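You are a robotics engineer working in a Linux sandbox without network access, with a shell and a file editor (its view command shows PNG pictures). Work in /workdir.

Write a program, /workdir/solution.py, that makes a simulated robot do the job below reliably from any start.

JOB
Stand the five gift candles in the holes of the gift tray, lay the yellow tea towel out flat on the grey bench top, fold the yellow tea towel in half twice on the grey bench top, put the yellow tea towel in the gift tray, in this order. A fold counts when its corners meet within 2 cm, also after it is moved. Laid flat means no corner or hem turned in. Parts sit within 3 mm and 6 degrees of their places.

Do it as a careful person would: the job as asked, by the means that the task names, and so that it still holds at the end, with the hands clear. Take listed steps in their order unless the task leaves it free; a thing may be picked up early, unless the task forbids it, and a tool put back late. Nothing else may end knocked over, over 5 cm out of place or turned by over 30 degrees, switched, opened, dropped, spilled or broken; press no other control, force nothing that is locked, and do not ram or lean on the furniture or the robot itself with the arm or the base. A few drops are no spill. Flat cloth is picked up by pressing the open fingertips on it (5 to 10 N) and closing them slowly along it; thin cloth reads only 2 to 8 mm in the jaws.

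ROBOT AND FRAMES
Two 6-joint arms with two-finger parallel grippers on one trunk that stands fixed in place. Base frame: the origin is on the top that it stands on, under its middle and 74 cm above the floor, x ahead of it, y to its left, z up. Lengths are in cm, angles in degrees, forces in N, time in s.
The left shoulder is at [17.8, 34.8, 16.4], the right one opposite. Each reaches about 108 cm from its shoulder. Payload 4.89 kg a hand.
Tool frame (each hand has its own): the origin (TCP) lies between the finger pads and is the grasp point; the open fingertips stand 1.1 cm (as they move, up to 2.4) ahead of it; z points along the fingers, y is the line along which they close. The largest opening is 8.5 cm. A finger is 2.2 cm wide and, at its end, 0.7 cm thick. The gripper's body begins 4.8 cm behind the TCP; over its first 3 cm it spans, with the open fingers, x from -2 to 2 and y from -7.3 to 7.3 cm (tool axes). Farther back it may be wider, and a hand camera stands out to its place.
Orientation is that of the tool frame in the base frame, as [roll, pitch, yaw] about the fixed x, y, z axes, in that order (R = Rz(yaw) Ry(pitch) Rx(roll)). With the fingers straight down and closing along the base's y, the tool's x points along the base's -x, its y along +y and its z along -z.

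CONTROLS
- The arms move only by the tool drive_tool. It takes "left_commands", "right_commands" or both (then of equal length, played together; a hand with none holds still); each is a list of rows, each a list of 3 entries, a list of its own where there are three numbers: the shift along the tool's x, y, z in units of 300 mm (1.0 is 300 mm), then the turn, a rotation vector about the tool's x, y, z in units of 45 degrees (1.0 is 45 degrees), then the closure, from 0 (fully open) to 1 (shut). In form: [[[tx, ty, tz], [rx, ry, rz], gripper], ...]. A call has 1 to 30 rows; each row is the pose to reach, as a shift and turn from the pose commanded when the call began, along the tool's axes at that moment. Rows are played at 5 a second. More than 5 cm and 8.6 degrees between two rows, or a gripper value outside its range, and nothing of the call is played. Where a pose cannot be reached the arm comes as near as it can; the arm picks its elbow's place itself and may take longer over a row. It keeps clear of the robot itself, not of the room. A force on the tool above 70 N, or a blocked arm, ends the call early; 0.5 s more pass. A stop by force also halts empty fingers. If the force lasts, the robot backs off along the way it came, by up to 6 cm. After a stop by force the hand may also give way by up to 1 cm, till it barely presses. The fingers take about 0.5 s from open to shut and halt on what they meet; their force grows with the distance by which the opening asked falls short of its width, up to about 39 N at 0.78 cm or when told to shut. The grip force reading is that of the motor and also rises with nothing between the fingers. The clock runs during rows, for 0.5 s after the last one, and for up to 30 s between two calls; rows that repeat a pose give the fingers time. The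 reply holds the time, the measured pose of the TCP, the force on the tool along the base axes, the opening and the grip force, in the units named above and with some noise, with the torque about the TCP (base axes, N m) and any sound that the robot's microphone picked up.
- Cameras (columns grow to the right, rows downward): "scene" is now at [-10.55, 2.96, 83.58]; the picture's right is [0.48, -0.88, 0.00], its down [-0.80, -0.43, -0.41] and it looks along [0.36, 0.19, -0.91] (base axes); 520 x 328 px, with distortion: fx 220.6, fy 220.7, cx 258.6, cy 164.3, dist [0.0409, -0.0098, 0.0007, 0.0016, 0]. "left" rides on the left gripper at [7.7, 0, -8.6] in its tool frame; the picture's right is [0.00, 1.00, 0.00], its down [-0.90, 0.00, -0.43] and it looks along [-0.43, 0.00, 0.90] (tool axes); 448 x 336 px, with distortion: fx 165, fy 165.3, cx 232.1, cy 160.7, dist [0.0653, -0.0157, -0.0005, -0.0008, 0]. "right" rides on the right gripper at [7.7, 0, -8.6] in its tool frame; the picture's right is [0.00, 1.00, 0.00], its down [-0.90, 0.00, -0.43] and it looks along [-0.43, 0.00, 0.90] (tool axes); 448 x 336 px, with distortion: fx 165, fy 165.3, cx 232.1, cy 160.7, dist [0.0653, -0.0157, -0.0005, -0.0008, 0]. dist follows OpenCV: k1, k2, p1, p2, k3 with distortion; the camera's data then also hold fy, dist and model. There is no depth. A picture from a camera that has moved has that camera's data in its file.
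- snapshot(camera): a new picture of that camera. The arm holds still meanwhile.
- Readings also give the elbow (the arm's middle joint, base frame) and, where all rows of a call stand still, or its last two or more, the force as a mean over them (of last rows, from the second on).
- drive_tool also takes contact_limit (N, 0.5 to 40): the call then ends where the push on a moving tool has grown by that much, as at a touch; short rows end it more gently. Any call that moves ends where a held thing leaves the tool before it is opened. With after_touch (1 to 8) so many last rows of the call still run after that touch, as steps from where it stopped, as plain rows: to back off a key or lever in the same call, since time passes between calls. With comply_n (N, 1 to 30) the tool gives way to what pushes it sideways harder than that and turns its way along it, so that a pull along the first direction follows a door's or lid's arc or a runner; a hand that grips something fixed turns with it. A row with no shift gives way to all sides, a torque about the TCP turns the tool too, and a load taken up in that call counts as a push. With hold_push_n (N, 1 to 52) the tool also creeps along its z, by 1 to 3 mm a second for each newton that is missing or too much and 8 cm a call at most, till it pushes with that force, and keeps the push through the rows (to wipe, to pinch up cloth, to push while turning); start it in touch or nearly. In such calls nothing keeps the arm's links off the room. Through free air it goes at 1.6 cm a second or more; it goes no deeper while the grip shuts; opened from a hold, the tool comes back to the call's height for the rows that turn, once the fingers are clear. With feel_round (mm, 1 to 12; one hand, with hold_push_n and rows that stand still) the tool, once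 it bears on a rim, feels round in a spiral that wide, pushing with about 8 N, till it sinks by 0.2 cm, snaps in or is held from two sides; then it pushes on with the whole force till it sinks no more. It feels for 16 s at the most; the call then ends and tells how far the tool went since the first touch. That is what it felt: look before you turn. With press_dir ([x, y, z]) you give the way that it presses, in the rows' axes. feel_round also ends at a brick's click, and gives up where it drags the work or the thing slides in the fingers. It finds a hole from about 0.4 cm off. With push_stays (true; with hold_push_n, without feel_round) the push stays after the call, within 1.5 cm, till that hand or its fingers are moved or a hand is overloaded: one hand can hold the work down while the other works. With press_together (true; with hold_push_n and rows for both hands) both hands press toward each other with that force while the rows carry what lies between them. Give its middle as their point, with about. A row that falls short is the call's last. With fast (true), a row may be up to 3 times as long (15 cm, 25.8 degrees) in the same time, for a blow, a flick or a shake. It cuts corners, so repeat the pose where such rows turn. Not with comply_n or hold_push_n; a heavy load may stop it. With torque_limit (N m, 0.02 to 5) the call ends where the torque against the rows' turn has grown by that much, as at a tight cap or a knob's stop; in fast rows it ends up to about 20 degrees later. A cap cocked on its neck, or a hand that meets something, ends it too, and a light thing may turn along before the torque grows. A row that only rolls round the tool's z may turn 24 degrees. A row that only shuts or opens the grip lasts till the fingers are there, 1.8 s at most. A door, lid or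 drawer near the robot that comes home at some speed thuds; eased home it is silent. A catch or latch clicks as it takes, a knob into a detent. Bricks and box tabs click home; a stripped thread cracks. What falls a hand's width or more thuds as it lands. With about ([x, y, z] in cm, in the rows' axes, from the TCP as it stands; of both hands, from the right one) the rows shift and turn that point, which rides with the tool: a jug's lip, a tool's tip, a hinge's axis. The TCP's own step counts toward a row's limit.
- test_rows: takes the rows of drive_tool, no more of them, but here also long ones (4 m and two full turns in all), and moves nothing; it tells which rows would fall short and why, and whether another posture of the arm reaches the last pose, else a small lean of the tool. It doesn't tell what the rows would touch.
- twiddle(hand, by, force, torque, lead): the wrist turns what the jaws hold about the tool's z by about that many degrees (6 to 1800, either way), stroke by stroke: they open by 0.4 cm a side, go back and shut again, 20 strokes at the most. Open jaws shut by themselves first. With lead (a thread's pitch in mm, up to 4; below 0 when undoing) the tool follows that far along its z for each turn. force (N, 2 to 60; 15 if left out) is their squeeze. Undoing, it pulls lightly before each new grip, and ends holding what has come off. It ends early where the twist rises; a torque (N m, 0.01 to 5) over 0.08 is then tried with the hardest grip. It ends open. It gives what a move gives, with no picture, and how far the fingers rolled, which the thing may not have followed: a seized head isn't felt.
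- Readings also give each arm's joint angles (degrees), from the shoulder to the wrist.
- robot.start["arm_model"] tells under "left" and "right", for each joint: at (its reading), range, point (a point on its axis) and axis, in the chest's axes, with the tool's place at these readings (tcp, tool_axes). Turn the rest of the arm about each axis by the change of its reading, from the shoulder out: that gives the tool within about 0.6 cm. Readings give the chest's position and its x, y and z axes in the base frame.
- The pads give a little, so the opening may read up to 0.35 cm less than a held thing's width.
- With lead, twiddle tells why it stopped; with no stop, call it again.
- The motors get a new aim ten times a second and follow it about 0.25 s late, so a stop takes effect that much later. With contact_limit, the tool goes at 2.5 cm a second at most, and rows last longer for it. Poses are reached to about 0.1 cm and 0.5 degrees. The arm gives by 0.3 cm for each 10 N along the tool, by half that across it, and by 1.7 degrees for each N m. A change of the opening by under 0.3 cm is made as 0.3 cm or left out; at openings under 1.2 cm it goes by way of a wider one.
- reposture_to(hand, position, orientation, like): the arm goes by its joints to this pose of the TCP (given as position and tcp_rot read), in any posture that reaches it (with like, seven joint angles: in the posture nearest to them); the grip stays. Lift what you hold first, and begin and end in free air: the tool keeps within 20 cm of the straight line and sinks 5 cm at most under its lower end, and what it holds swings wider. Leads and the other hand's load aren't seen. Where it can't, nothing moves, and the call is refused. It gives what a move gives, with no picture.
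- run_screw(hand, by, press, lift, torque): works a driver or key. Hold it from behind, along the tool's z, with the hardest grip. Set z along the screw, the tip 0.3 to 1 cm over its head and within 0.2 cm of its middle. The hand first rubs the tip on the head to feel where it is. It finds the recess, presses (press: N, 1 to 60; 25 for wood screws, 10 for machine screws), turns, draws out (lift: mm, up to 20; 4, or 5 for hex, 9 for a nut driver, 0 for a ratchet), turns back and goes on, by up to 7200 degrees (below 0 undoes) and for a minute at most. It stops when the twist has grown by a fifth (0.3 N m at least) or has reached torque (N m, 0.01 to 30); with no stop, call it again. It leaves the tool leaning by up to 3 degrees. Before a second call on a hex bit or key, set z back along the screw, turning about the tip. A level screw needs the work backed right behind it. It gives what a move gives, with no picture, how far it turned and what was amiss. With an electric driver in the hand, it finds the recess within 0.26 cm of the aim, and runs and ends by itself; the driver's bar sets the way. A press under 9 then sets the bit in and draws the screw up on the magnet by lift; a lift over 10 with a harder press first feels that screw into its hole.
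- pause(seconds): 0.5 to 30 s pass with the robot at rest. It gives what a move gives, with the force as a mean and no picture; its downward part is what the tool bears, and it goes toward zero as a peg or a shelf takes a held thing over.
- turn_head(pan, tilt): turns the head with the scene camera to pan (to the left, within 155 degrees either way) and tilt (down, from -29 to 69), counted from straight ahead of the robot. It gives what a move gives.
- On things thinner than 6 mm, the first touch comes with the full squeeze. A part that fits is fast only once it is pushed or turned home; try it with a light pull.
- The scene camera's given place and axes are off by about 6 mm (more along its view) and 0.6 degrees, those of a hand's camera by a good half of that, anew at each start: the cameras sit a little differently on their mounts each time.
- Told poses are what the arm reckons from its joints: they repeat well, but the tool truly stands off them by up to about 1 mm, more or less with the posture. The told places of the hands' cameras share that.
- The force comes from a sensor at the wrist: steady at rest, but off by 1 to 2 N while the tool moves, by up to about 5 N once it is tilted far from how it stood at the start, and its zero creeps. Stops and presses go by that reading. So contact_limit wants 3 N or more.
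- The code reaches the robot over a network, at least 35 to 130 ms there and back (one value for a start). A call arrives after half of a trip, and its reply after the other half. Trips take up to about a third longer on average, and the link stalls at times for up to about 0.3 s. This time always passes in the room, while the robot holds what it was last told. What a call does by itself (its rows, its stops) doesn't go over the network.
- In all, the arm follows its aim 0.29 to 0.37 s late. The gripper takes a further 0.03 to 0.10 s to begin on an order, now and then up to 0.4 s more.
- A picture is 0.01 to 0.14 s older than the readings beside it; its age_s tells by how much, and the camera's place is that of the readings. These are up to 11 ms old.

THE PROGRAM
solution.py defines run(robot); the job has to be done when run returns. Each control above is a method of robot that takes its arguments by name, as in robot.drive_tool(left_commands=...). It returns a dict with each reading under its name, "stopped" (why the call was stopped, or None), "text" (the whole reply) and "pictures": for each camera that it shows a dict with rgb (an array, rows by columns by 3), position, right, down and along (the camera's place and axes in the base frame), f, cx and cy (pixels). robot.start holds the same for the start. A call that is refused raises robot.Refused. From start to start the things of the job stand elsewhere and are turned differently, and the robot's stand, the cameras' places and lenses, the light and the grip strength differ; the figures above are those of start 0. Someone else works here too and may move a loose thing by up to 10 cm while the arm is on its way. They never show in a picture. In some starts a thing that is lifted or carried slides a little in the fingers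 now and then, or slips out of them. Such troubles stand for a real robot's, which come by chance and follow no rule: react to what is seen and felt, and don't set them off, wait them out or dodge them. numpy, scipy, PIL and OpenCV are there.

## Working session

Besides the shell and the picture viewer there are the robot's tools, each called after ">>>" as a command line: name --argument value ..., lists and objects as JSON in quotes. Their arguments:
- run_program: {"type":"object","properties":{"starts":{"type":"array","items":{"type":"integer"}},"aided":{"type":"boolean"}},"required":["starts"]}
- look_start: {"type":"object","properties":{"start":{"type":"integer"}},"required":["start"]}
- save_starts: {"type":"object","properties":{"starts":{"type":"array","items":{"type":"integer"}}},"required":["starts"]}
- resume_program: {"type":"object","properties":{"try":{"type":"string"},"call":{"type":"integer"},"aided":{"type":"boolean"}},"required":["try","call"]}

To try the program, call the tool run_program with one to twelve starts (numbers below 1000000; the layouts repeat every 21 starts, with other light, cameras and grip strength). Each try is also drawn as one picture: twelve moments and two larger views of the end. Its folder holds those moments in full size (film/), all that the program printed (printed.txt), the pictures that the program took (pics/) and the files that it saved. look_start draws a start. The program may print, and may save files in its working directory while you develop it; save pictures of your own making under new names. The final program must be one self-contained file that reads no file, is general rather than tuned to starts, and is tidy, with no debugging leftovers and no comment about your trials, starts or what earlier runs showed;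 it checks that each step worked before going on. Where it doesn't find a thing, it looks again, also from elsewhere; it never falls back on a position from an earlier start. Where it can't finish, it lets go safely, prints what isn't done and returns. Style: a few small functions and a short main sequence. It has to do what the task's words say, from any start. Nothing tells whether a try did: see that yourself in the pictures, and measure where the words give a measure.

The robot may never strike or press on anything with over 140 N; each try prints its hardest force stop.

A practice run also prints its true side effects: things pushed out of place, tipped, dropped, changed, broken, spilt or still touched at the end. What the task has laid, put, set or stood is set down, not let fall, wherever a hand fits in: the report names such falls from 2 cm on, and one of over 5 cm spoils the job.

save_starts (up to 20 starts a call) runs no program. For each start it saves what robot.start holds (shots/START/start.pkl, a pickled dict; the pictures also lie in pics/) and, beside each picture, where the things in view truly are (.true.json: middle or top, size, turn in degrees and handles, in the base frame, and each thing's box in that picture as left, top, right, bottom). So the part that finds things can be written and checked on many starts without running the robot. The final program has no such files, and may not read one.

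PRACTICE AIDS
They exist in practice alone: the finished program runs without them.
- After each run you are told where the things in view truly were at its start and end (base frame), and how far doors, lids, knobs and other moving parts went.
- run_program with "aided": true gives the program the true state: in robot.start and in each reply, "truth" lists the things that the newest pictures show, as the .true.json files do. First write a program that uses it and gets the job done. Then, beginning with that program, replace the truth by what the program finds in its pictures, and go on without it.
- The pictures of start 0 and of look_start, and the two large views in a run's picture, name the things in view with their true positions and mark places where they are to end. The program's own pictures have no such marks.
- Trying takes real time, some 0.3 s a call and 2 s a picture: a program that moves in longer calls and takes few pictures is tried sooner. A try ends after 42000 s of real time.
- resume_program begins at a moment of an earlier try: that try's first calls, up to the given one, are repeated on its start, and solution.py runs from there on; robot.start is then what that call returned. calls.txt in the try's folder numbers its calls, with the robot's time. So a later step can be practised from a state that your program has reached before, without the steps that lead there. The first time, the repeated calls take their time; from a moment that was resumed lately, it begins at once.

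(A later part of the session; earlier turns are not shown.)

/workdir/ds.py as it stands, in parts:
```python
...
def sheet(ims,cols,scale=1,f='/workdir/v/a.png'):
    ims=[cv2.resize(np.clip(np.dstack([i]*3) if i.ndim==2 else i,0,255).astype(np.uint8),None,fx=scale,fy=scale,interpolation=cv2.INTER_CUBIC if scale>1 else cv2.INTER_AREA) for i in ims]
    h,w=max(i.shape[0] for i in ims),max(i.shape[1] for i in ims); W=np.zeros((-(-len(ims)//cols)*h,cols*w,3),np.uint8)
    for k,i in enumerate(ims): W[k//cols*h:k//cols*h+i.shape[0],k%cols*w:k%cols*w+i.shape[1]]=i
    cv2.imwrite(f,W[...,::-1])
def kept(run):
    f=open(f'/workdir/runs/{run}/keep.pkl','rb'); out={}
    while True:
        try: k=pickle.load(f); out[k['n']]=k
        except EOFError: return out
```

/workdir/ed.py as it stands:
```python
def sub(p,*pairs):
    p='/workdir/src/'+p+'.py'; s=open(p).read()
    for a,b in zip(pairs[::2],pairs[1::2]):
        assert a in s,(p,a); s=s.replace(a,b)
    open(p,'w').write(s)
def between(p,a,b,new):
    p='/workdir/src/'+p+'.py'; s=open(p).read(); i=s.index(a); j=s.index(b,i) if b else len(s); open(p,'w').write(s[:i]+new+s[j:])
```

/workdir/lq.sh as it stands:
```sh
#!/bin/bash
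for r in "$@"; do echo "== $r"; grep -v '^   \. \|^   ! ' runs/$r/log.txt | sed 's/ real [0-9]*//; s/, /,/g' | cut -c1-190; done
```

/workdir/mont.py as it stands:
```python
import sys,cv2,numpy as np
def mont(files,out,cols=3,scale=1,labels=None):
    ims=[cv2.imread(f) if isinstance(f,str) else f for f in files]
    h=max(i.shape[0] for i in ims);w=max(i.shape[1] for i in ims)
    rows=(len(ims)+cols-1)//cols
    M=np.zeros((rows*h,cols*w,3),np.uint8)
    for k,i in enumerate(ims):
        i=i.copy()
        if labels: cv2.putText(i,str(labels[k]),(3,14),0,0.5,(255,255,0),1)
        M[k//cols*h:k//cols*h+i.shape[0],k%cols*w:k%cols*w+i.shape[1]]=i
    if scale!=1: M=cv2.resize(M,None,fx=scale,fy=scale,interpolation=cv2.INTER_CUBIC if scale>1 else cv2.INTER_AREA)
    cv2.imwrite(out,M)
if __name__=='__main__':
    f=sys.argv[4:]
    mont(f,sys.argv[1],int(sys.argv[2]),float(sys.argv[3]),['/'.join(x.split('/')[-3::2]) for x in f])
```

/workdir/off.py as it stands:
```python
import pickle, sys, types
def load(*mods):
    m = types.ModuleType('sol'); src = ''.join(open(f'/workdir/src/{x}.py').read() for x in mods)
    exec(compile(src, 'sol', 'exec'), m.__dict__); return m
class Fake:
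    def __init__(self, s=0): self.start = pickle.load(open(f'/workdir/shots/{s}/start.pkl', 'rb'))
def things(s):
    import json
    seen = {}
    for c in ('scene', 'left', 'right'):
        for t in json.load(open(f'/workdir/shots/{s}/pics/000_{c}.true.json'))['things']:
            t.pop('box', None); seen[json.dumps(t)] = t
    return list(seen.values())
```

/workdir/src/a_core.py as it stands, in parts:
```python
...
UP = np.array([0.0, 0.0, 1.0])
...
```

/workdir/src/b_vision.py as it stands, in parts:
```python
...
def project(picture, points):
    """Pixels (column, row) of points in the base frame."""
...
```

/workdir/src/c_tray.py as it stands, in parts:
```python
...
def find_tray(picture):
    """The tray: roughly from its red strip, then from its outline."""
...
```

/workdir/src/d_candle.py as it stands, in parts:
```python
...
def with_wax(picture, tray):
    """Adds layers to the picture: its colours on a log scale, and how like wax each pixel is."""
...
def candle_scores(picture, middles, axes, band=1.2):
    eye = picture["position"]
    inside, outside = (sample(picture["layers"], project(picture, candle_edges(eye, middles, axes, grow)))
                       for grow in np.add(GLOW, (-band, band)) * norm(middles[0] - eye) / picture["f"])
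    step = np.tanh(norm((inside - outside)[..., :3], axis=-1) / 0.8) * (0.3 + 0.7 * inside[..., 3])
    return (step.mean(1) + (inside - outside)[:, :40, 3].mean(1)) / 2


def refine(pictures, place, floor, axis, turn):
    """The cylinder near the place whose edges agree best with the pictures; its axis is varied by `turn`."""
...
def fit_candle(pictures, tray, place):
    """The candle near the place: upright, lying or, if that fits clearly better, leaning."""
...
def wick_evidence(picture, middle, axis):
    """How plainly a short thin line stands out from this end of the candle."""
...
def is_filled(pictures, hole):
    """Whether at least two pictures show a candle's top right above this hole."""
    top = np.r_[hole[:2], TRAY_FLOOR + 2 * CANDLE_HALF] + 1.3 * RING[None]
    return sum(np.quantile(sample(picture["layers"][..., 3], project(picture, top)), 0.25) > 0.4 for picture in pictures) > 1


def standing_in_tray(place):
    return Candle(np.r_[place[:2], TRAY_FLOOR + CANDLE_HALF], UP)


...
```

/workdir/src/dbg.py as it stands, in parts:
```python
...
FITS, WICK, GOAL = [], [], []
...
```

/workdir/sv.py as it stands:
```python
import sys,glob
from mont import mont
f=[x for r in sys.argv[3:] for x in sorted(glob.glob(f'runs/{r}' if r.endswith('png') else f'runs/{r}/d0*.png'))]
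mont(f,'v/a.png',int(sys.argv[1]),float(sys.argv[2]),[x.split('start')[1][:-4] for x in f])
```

View /workdir/v/a.png

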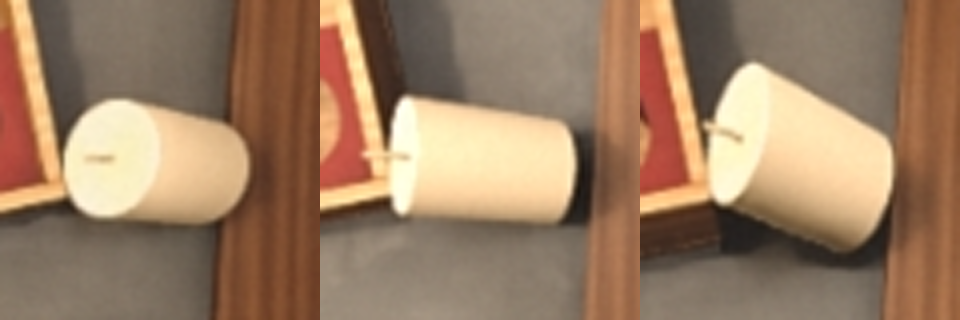

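```bash
cd /workdir && python3 - <<'E'
from ed import *
between('d_candle','    fits = [refine(pictures, place','    FITS[:]','''    fits = [refine(pictures, place, TRAY_FLOOR * in_tray, axis, turn) for axis, turn in ((UP, (0, 0, 0)), (0 * UP, (1, 1, 0)))]
    for plain in fits[:2]:
        fits.append(refine(pictures, plain.middle, TRAY_FLOOR * in_tray, plain.axis, (0.6, 0.6, 0.6)))
        fits[-1].score -= 0.13 if 7 < fits[-1].tilt < 80 or 100 < fits[-1].tilt < 173 else 1
''')
E
cat > /tmp/k2.py <<'E'
import sys,os; sys.path.insert(0,'/workdir'); os.chdir('/tmp')
import off,ds,numpy as np,cv2
m=off.load('a_core','dbg','b_vision','c_tray','d_candle','d_handle'); m.log=lambda *a:None
np.set_printoptions(precision=2,suppress=True,linewidth=200); ims=[]
for r in (24,27,29,31,34):
    K=ds.kept(f'030_start{r}'); n=max(n for n,k in K.items() if k['pictures'][0]['position'][2]>40); k=K[n]
    tray=m.find_tray(k['pictures'][0]); P=[m.with_wax(p,tray) for p in k['pictures']]
    for h in tray.holes:
        c=m.standing_in_tray(h); f=m.fit_candle(P,tray,c.middle); u=m.FITS[0]
        print(r,m.is_filled(P,h),np.array([m.candle_scores(p,c.middle[None],c.axis[None],1.6)[0] for p in P]),u.middle-c.middle,np.array([x.score for x in m.FITS]),round(f.tilt),np.array([m.wick_evidence(p,u.middle,u.axis) for p in P]))
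    u,v=m.project(P[0],tray.holes[2]).astype(int); ims.append(P[0]['rgb'][max(v-65,0):v+65,u-65:u+65])
ds.sheet(ims,5,2)
E
python3 /tmp/k2.py
```

```text
24 True [ 0.72 -0.04  0.36] [-0.21 -0.55  0.06] [0.39 0.33 0.36 0.33] 0 [0. 0. 0.]
24 True [0.8  0.41 0.41] [-0.25 -0.22  0.36] [0.54 0.37 0.49 0.48] 0 [0. 0. 0.]
24 True [0.64 0.62 0.41] [-0.15 -0.23  0.84] [0.55 0.35 0.51 0.52] 0 [0. 0. 0.]
24 True [0.58 0.79 0.43] [-0.16 -0.11  0.67] [0.57 0.37 0.55 0.53] 0 [0. 0. 0.]
24 True [0.51 0.84 0.41] [-0.28 -0.03  1.12] [0.59 0.41 0.53 0.56] 0 [0.   0.   0.01]
27 True [0.8  0.6  0.48] [-0.17 -0.18  0.34] [0.61 0.43 0.54 0.51] 0 [0. 0. 0.]
27 True [0.71 0.19 0.47] [-0.13 -0.08  0.59] [0.45 0.3  0.38 0.4 ] 0 [0. 0. 0.]
27 True [0.54 0.58 0.42] [-0.19 -0.21  0.83] [0.52 0.38 0.44 0.46] 0 [0. 0. 0.]
27 True [0.53 0.74 0.39] [-0.23 -0.28  0.27] [ 0.59  0.42 -0.42 -0.37] 0 [0. 0. 0.]
27 True [0.46 0.74 0.32] [-0.24 -0.21  0.92] [0.54 0.47 0.51 0.51] 0 [0. 0. 0.]
29 True [0.52 0.05 0.42] [-0.09 -0.89  0.01] [0.36 0.31 0.38 0.38] 43 [0. 0. 0.]
29 True [0.79 0.21 0.47] [-0.08 -0.31  0.  ] [0.44 0.37 0.44 0.41] 16 [0. 0. 0.]
29 True [0.93 0.1  0.47] [-0.05 -0.1   1.12] [ 0.46  0.33 -0.49  0.4 ] 0 [0.   0.02 0.  ]
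29 True [ 0.89 -0.03  0.52] [-0.08 -0.04  0.48] [0.45 0.3  0.34 0.36] 0 [0. 0. 0.]
29 True [0.79 0.43 0.6 ] [ 0.01 -0.11  0.83] [ 0.56  0.39 -0.41  0.5 ] 0 [0. 0. 0.]
31 False [0.05 0.   0.07] [ 2.03 -0.5   0.08] [ 0.25  0.48 -0.64  0.47] 90 [0. 0. 0.]
31 True [0.71 0.49 0.33] [-0.05 -0.09  0.19] [0.48 0.49 0.5  0.48] 17 [0.   0.02 0.01]
31 True [0.56 0.57 0.28] [ 0.38 -0.15  0.01] [0.49 0.6  0.62 0.62] 44 [0. 0. 0.]
31 True [0.76 0.39 0.44] [-0.08 -0.21  0.17] [0.47 0.48 0.48 0.47] 29 [0. 0. 0.]
31 True [0.68 0.85 0.53] [-0.12 -0.01  0.84] [ 0.64  0.49 -0.32 -0.31] 0 [0. 0. 0.]
34 True [0.71 0.65 0.53] [-0.26  0.12  0.32] [ 0.67  0.46 -0.32 -0.3 ] 0 [0. 0. 0.]
34 True [0.7  0.79 0.51] [-0.04  0.11  1.04] [ 0.61  0.44 -0.32 -0.33] 0 [0 0 0]
34 True [0.65 0.96 0.5 ] [-0.1   0.09  0.68] [ 0.67  0.45 -0.31 -0.35] 0 [0. 0. 0.]
34 True [0.61 0.77 0.48] [-0.3   0.1   0.43] [0.63 0.42 0.58 0.59] 0 [0 0 0]
34 True [0.53 0.65 0.49] [-0.59 -0.13  0.22] [0.57 0.46 0.58 0.6 ] 17 [0.   0.   0.01]
```

View /workdir/v/a.png

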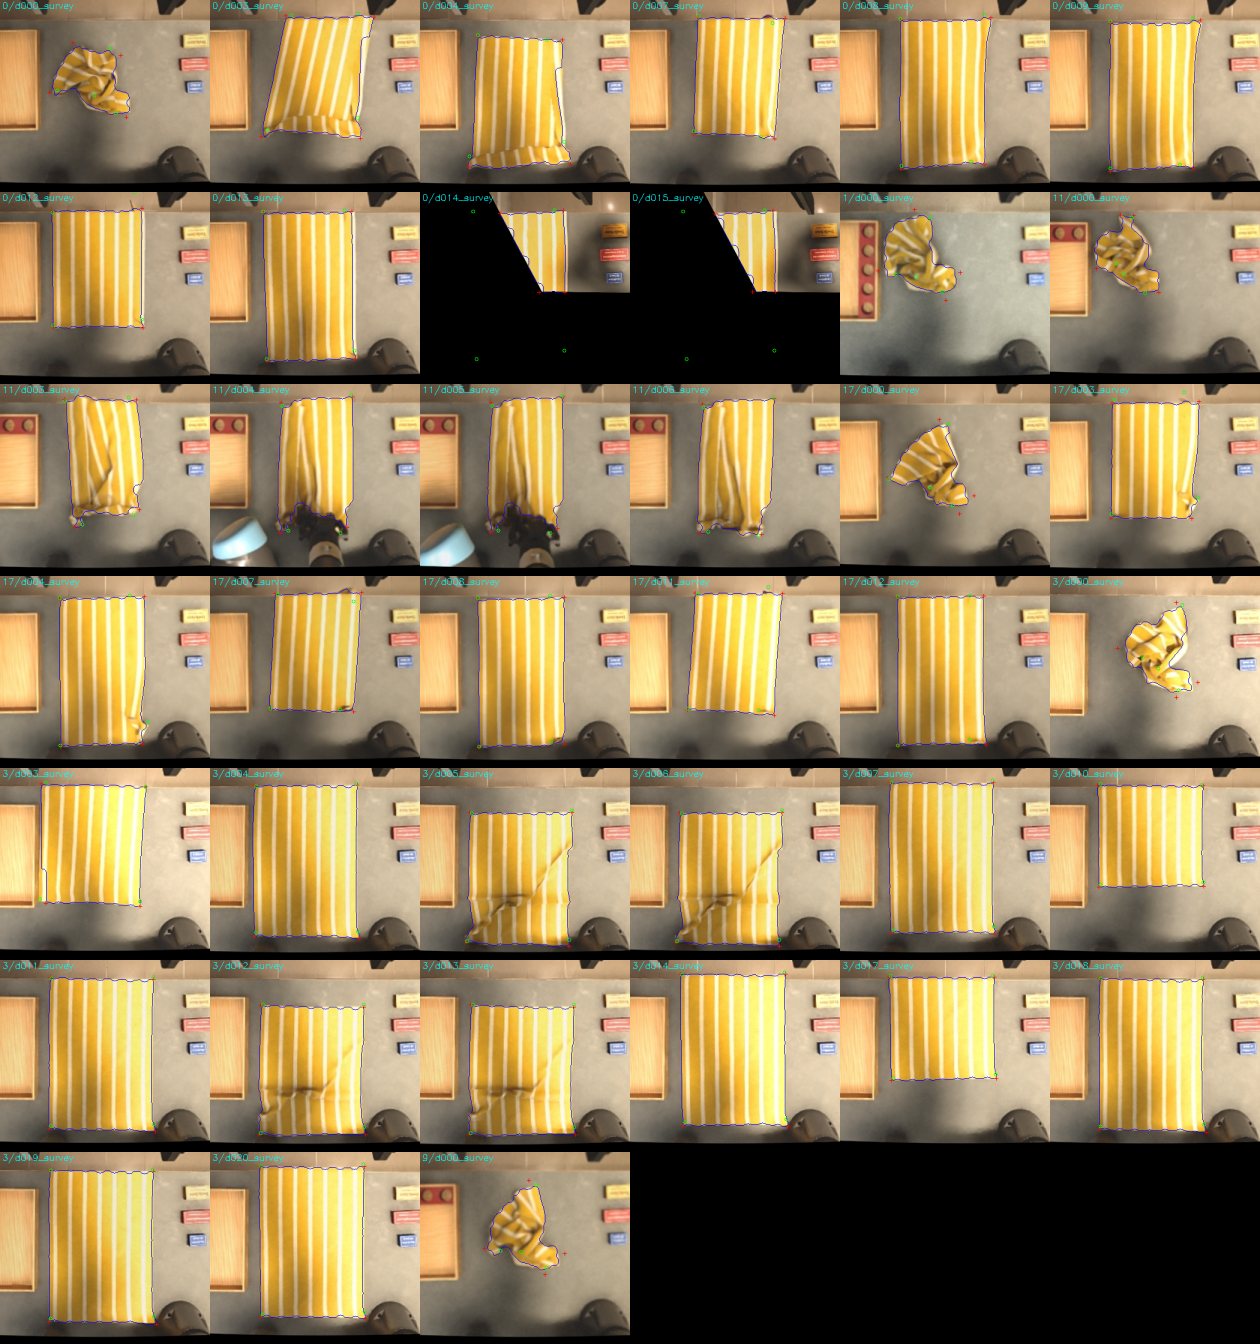

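```bash
cd /workdir; ls -d runs/02[01]* runs/01[5-9]*; python3 sv.py 6 0.6 '021_*/d*survey.png'; ./lq.sh 021_start17 021_start11 021_start3 | grep -v "area\|^# near\|^# carry" | cut -c1-150
```

```text
runs/015_start4
runs/016_start4
runs/017_start4
runs/018_start4
runs/019_start4
runs/020_start4
runs/021_start0
runs/021_start1
runs/021_start11
runs/021_start17
runs/021_start3
runs/021_start9
== 021_start17
tray [30.2,19.7,1.5] 101.0
goal [34. 20.] 90
torque [-0.11,0.08,0.29]
tray [34.0,19.8,1.5] 91.0
# survey call 12 t 22.4 [[21.5,-19.4,0.1],[27.7,-12.0,0.1],[30.4,1.8,0.1],[48.7,-18.0,0.1]] 0.24 6.7
misfit [-23.72 -41.93  -6.68  -7.81] [2.07 2.29 0.8  2.61] -15.86935866983373
pinch right [ 45.12 -17.18   2.65  -0.51  -0.06 108.3 ] -> 0.33
pinch left [ 30.05  -2.64   2.51  -0.09   0.49 -26.7 ] -> 0.23
span 25.15179527159171
# slip_out call 32 t 68.1 [[59.4,-26.6,-10.0],[56.7,-3.2,-10.0],[18.6,-2.3,1.8],[24.2,-31.3,1.9]] 0.66 2.2
# survey call 35 t 74.3 [[59.4,-26.6,-10.0],[56.7,-3.2,-10.0],[18.6,-2.3,1.8],[24.2,-31.3,1.9]] 0.66 2.2
# survey call 43 t 91.8 [[55.7,-25.2,0.3],[54.7,-1.8,0.1],[5.7,-2.1,1.1],[13.5,-31.1,1.8]] 0.83 2.2
misfit [-0.2  -0.39 -6.37 -7.36] [0.85 0.45 0.45 0.86] -4.031828978622328
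pinch right [ 52.01 -28.4    2.63  -0.39   0.22  87.7 ] -> 0.29
pinch left [ 51.23  -3.76   2.5   -0.21   0.19 -87.8 ] -> 0.29
span 25.767642644560866
# slip_out call 63 t 136.8 [[17.5,-25.2,1.8],[17.8,-1.9,0.9],[56.1,-4.3,-10.3],[53.5,-29.8,-7.4]] 0.7 2.4
# survey call 66 t 143.1 [[17.5,-25.2,1.8],[17.8,-1.9,0.9],[56.1,-4.3,-10.3],[53.5,-29.8,-7.4]] 0.7 2.4
# survey call 74 t 160.5 [[7.0,-25.5,1.5],[5.3,-1.7,0.8],[54.7,-1.1,0.1],[55.5,-25.3,0.1]] 0.84 2.5
misfit [-0.19 -0.6  -5.76 -5.96] [0.57 0.46 0.58 1.56] -3.733491686460809
pinch right [ 51.7  -28.77   2.6   -0.1   -0.2   89.8 ] -> 0.68
pinch left [ 50.88  -3.07   2.47  -0.01   0.1  -85.5 ] -> 0.23
span 26.644247615717834
# slip_out call 94 t 205.7 [[58.4,-28.1,-8.4],[55.9,-4.4,-10.3],[17.8,-1.1,0.7],[17.4,-24.8,1.8]] 0.7 2.2
# survey call 97 t 211.9 [[58.4,-28.1,-8.4],[55.9,-4.4,-10.3],[17.8,-1.1,0.7],[17.4,-24.8,1.8]] 0.7 2.2
# survey call 105 t 229.0 [[55.7,-25.3,0.7],[55.2,-1.1,0.1],[5.7,-1.2,0.4],[7.5,-25.2,1.8]] 0.86 2.2
misfit [-0.19  0.02 -5.78 -5.39] [0.72 0.57 0.45 0.57] -3.5695961995249426
pinch right [ 51.93 -27.58   2.63  -0.17   0.22  83.1 ] -> 0.6
pinch left [ 51.58  -2.78   2.51  -0.2    0.1  -90.4 ] -> 0.23
span 25.979403366089752
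# slip_out call 125 t 274.3 [[15.7,-25.4,0.1],[17.9,-1.3,1.1],[55.8,-4.3,-10.2],[54.9,-28.4,-8.6]] 0.7 2.3
FAILED the towel does not lie flat
# end call 126 t 274.3 [[15.7,-25.4,0.1],[17.9,-1.3,1.1],[55.8,-4.3,-10.2],[54.9,-28.4,-8.6]] 0.7 2.3
== 021_start11
tray [35.2,17.5,1.5] 10.0
goal [37. 21.] 0
torque [0.06,-0.08,-0.04]
tray [36.9,21.0,1.5] 0.0
# survey call 12 t 22.9 [[28.4,-13.7,0.1],[34.9,-6.3,0.1],[38.5,-4.1,3.4],[53.6,-9.2,0.1]] 0.2 7.5
misfit [-30.07 -22.67 -30.15 -12.29] [0.2  0.96 1.01 0.76] -16.724940617577197
pinch right [ 49.63  -8.56   2.73  -0.42  -0.06 142.7 ] -> 0.44
pinch left [ 40.58  -1.68   2.91  -0.36   0.35 -43.8 ] -> 0.59
span 14.85570922563573
# slip_out call 32 t 72.5 [[57.6,-24.7,-8.0],[56.4,-3.6,0.1],[15.1,-9.4,1.1],[18.4,-26.4,0.1]] 0.57 4.4
# survey call 35 t 79.0 [[57.6,-24.7,-8.0],[56.4,-3.6,0.1],[15.1,-9.4,1.1],[18.4,-26.4,0.1]] 0.57 4.4
   !! left hand out of reach,approached as far as the arm can: row 11 (row 11: the arm would meet the robot's body; short by 0.2 cm and 0.0 degrees)
   !! left hand out of reach,approached as far as the arm can: row 1 (row 1: the arm would meet the other arm; short by 2.8 cm and 0.0 degrees)
   !! left hand out of reach,approached as far as the arm can: row 1 (row 1: the arm would meet the other arm; short by 3.9 cm and 0.0 degrees)
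# survey call 44 t 98.5 [[58.3,-29.0,-0.8],[54.7,-5.9,0.1],[13.2,-8.0,0.8],[12.3,-25.4,0.1]] 0.62 5.1
   !! right hand out of reach,approached as far as the arm can: row 9 (row 9: the arm would meet the other arm; short by 3.1 cm and 1.0 degrees)
   !! right hand out of reach,approached as far as the arm can: row 1 (row 1: the arm would meet the other arm; short by 1.6 cm and 2.0 degrees)
   !! right hand out of reach,approached as far as the arm can: row 1 (row 1: the arm would meet the robot's body; short by 0.5 cm and 0.0 degrees)
   !! left hand out of reach,approached as far as the arm can: row 1 (row 1: the arm would meet the other arm; short by 2.0 cm and 0.0 degrees)
   !! stopped in row 2 (left hand): the held thing left the tool; the commanded pose is now the measured one
# survey call 52 t 110.7 [[58.2,-29.1,-0.7],[54.7,-5.9,0.1],[13.2,-8.0,0.8],[12.3,-25.4,0.2]] 0.62 5.0
   !! right hand out of reach,approached as far as the arm can: row 9 (row 9: the arm would meet the other arm; short by 0.7 cm and 0.0 degrees)
   !! right hand out of reach,approached as far as the arm can: row 1 (row 1: the arm would meet the other arm; short by 1.6 cm and 1.0 degrees)
   !! right hand out of reach,approached as far as the arm can: row 2 (row 2: the arm would meet the robot's body; short by 0.0 cm and 0.0 degrees)
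   !! right hand out of reach,approached as far as the arm can: row 1 (row 1: the arm would meet the robot's body; short by 0.6 cm and 0.0 degrees)
   !! right hand out of reach,approached as far as the arm can: row 1 (row 1: the arm would meet the other arm; short by 3.0 cm and 0.0 degrees)
# survey call 60 t 124.3 [[57.4,-29.7,0.1],[54.5,-6.3,0.1],[12.8,-7.9,1.2],[11.7,-24.9,0.6]] 0.61 5.2
misfit [ -6.39  -4.21 -10.52 -13.8 ] [1.56 0.28 0.56 1.27] -8.20142517814727
FAILED the towel's edge is not where it was
# end call 68 t 140.8 [[53.3,-27.6,0.2],[47.4,-4.9,0.1],[5.1,-7.8,1.1],[11.0,-22.5,0.1]] 0.64 4.6
== 021_start3
tray [29.6,10.3,1.5] 60.0
goal [34. 20.] 90
torque [0.07,-0.07,0.01]
tray [34.0,20.0,1.5] 90.0
# survey call 12 t 23.8 [[24.1,-24.9,0.1],[31.1,-18.0,0.1],[35.0,-12.8,2.6],[52.5,-25.9,0.2]] 0.24 6.2
misfit [-24.84 -40.8   -7.02  -9.12] [1.71 2.36 2.69 1.98] -15.792399049881235
pinch right [ 48.73 -25.84   2.53  -0.02  -0.22 110.6 ] -> 0.29
pinch left [ 39.18 -10.51   2.51  -0.05   0.28 -35.3 ] -> 0.2
span 24.094320291671693
# slip_out call 32 t 69.6 [[55.8,-30.5,-10.6],[57.1,2.9,-10.5],[18.4,4.7,0.4],[17.6,-28.6,1.3]] 0.78 1.3
# survey call 35 t 75.8 [[55.8,-30.5,-10.6],[57.1,2.9,-10.5],[18.4,4.7,0.4],[17.6,-28.6,1.3]] 0.78 1.3
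# survey call 43 t 92.9 [[56.9,-30.9,0.3],[56.0,2.8,0.1],[7.1,2.7,0.5],[7.7,-31.3,1.2]] 1.0 1.2
# survey call 51 t 108.4 [[48.0,-32.6,0.3],[47.0,0.9,0.1],[4.5,2.4,0.1],[4.9,-31.5,1.2]] 0.83 3.4
misfit [-6.31 -4.93 -0.44 -0.16] [1.   0.29 0.2  0.61] -2.984798099762472
# survey call 54 t 110.4 [[48.0,-32.6,0.3],[47.0,0.9,0.1],[4.5,2.4,0.1],[4.9,-31.5,1.2]] 0.83 3.4
   !! stopped in row 2 (left hand): the held thing left the tool; the commanded pose is now the measured one
# survey call 62 t 128.0 [[57.9,-32.8,-0.8],[57.2,1.0,-0.2],[8.0,0.5,0.2],[9.1,-33.3,1.2]] 1.0 1.2
# hem call 64 t 132.5 [[57.9,-32.8,-0.8],[57.2,1.0,-0.2],[8.0,0.5,0.2],[9.1,-33.3,1.2]] 1.0 1.2
# hem call 65 t 132.5 [[57.9,-32.8,-0.8],[57.2,1.0,-0.2],[8.0,0.5,0.2],[9.1,-33.3,1.2]] 1.0 1.2
widths [0.2,0.16]
# slip_out call 77 t 165.6 [[57.4,-32.5,-16.9],[57.6,1.3,-16.1],[23.2,1.2,0.1],[24.1,-33.0,1.2]] 0.68 1.2
# survey call 80 t 172.3 [[56.4,-32.5,-16.9],[56.9,1.3,-16.2],[23.2,1.2,0.1],[24.1,-33.0,1.2]] 0.67 1.2
# survey call 88 t 191.6 [[56.3,-33.0,0.1],[56.0,1.0,0.1],[6.7,1.3,0.2],[7.2,-33.1,1.1]] 0.99 1.1
# survey call 96 t 207.2 [[47.3,-33.2,0.1],[47.1,0.5,0.1],[4.5,1.1,0.2],[6.4,-33.1,1.1]] 0.84 2.7
misfit [-6.39 -6.97 -0.2   1.03] [0.72 0.3  0.71 0.58] -3.0228028503562943
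# survey call 99 t 209.2 [[47.3,-33.2,0.1],[47.1,0.5,0.1],[4.5,1.1,0.2],[6.4,-33.1,1.1]] 0.84 2.7
# survey call 107 t 226.4 [[58.1,-33.4,-0.8],[57.3,0.7,-0.3],[7.9,-0.2,0.2],[9.0,-34.1,1.2]] 1.0 1.2
# hem call 109 t 231.0 [[58.1,-33.4,-0.8],[57.3,0.7,-0.3],[7.9,-0.2,0.2],[9.0,-34.1,1.2]] 1.0 1.2
# hem call 110 t 231.0 [[58.1,-33.4,-0.8],[57.3,0.7,-0.3],[7.9,-0.2,0.2],[9.0,-34.1,1.2]] 1.0 1.2
widths [0.2,0.16]
# slip_out call 122 t 263.6 [[58.4,-32.6,-16.7],[57.5,1.3,-15.8],[22.7,0.3,0.2],[24.0,-33.8,1.2]] 0.71 1.2
# survey call 125 t 270.4 [[56.8,-32.7,-16.8],[56.8,1.3,-15.9],[22.7,0.3,0.2],[24.0,-33.8,1.2]] 0.68 1.2
# survey call 133 t 289.3 [[56.2,-32.9,0.1],[55.9,1.1,0.1],[6.6,1.1,0.2],[7.1,-33.3,1.1]] 1.0 1.1
misfit [0.8  1.41 0.   1.02] [0.57 0.28 0.45 0.45] 0.20142517814726613
# survey call 136 t 291.3 [[56.2,-32.9,0.1],[55.9,1.1,0.1],[6.6,1.1,0.2],[7.1,-33.3,1.1]] 1.0 1.1
# survey call 144 t 306.9 [[57.9,-33.0,-0.7],[57.4,1.2,-0.3],[8.1,0.6,0.2],[8.8,-33.4,1.2]] 1.0 1.2
# hem call 146 t 311.5 [[57.9,-33.0,-0.7],[57.4,1.2,-0.3],[8.1,0.6,0.2],[8.8,-33.4,1.2]] 1.0 1.2
# hem call 147 t 311.5 [[57.9,-33.0,-0.7],[57.4,1.2,-0.3],[8.1,0.6,0.2],[8.8,-33.4,1.2]] 1.0 1.2
widths [0.2,0.16]
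# slip_out call 159 t 343.9 [[58.2,-32.8,-16.8],[57.9,1.0,-16.4],[23.4,0.9,0.2],[24.0,-33.3,1.2]] 0.71 1.2
FAILED the towel does not lie flat
# end call 160 t 343.9 [[58.2,-32.8,-16.8],[57.9,1.0,-16.4],[23.4,0.9,0.2],[24.0,-33.3,1.2]] 0.71 1.2
```

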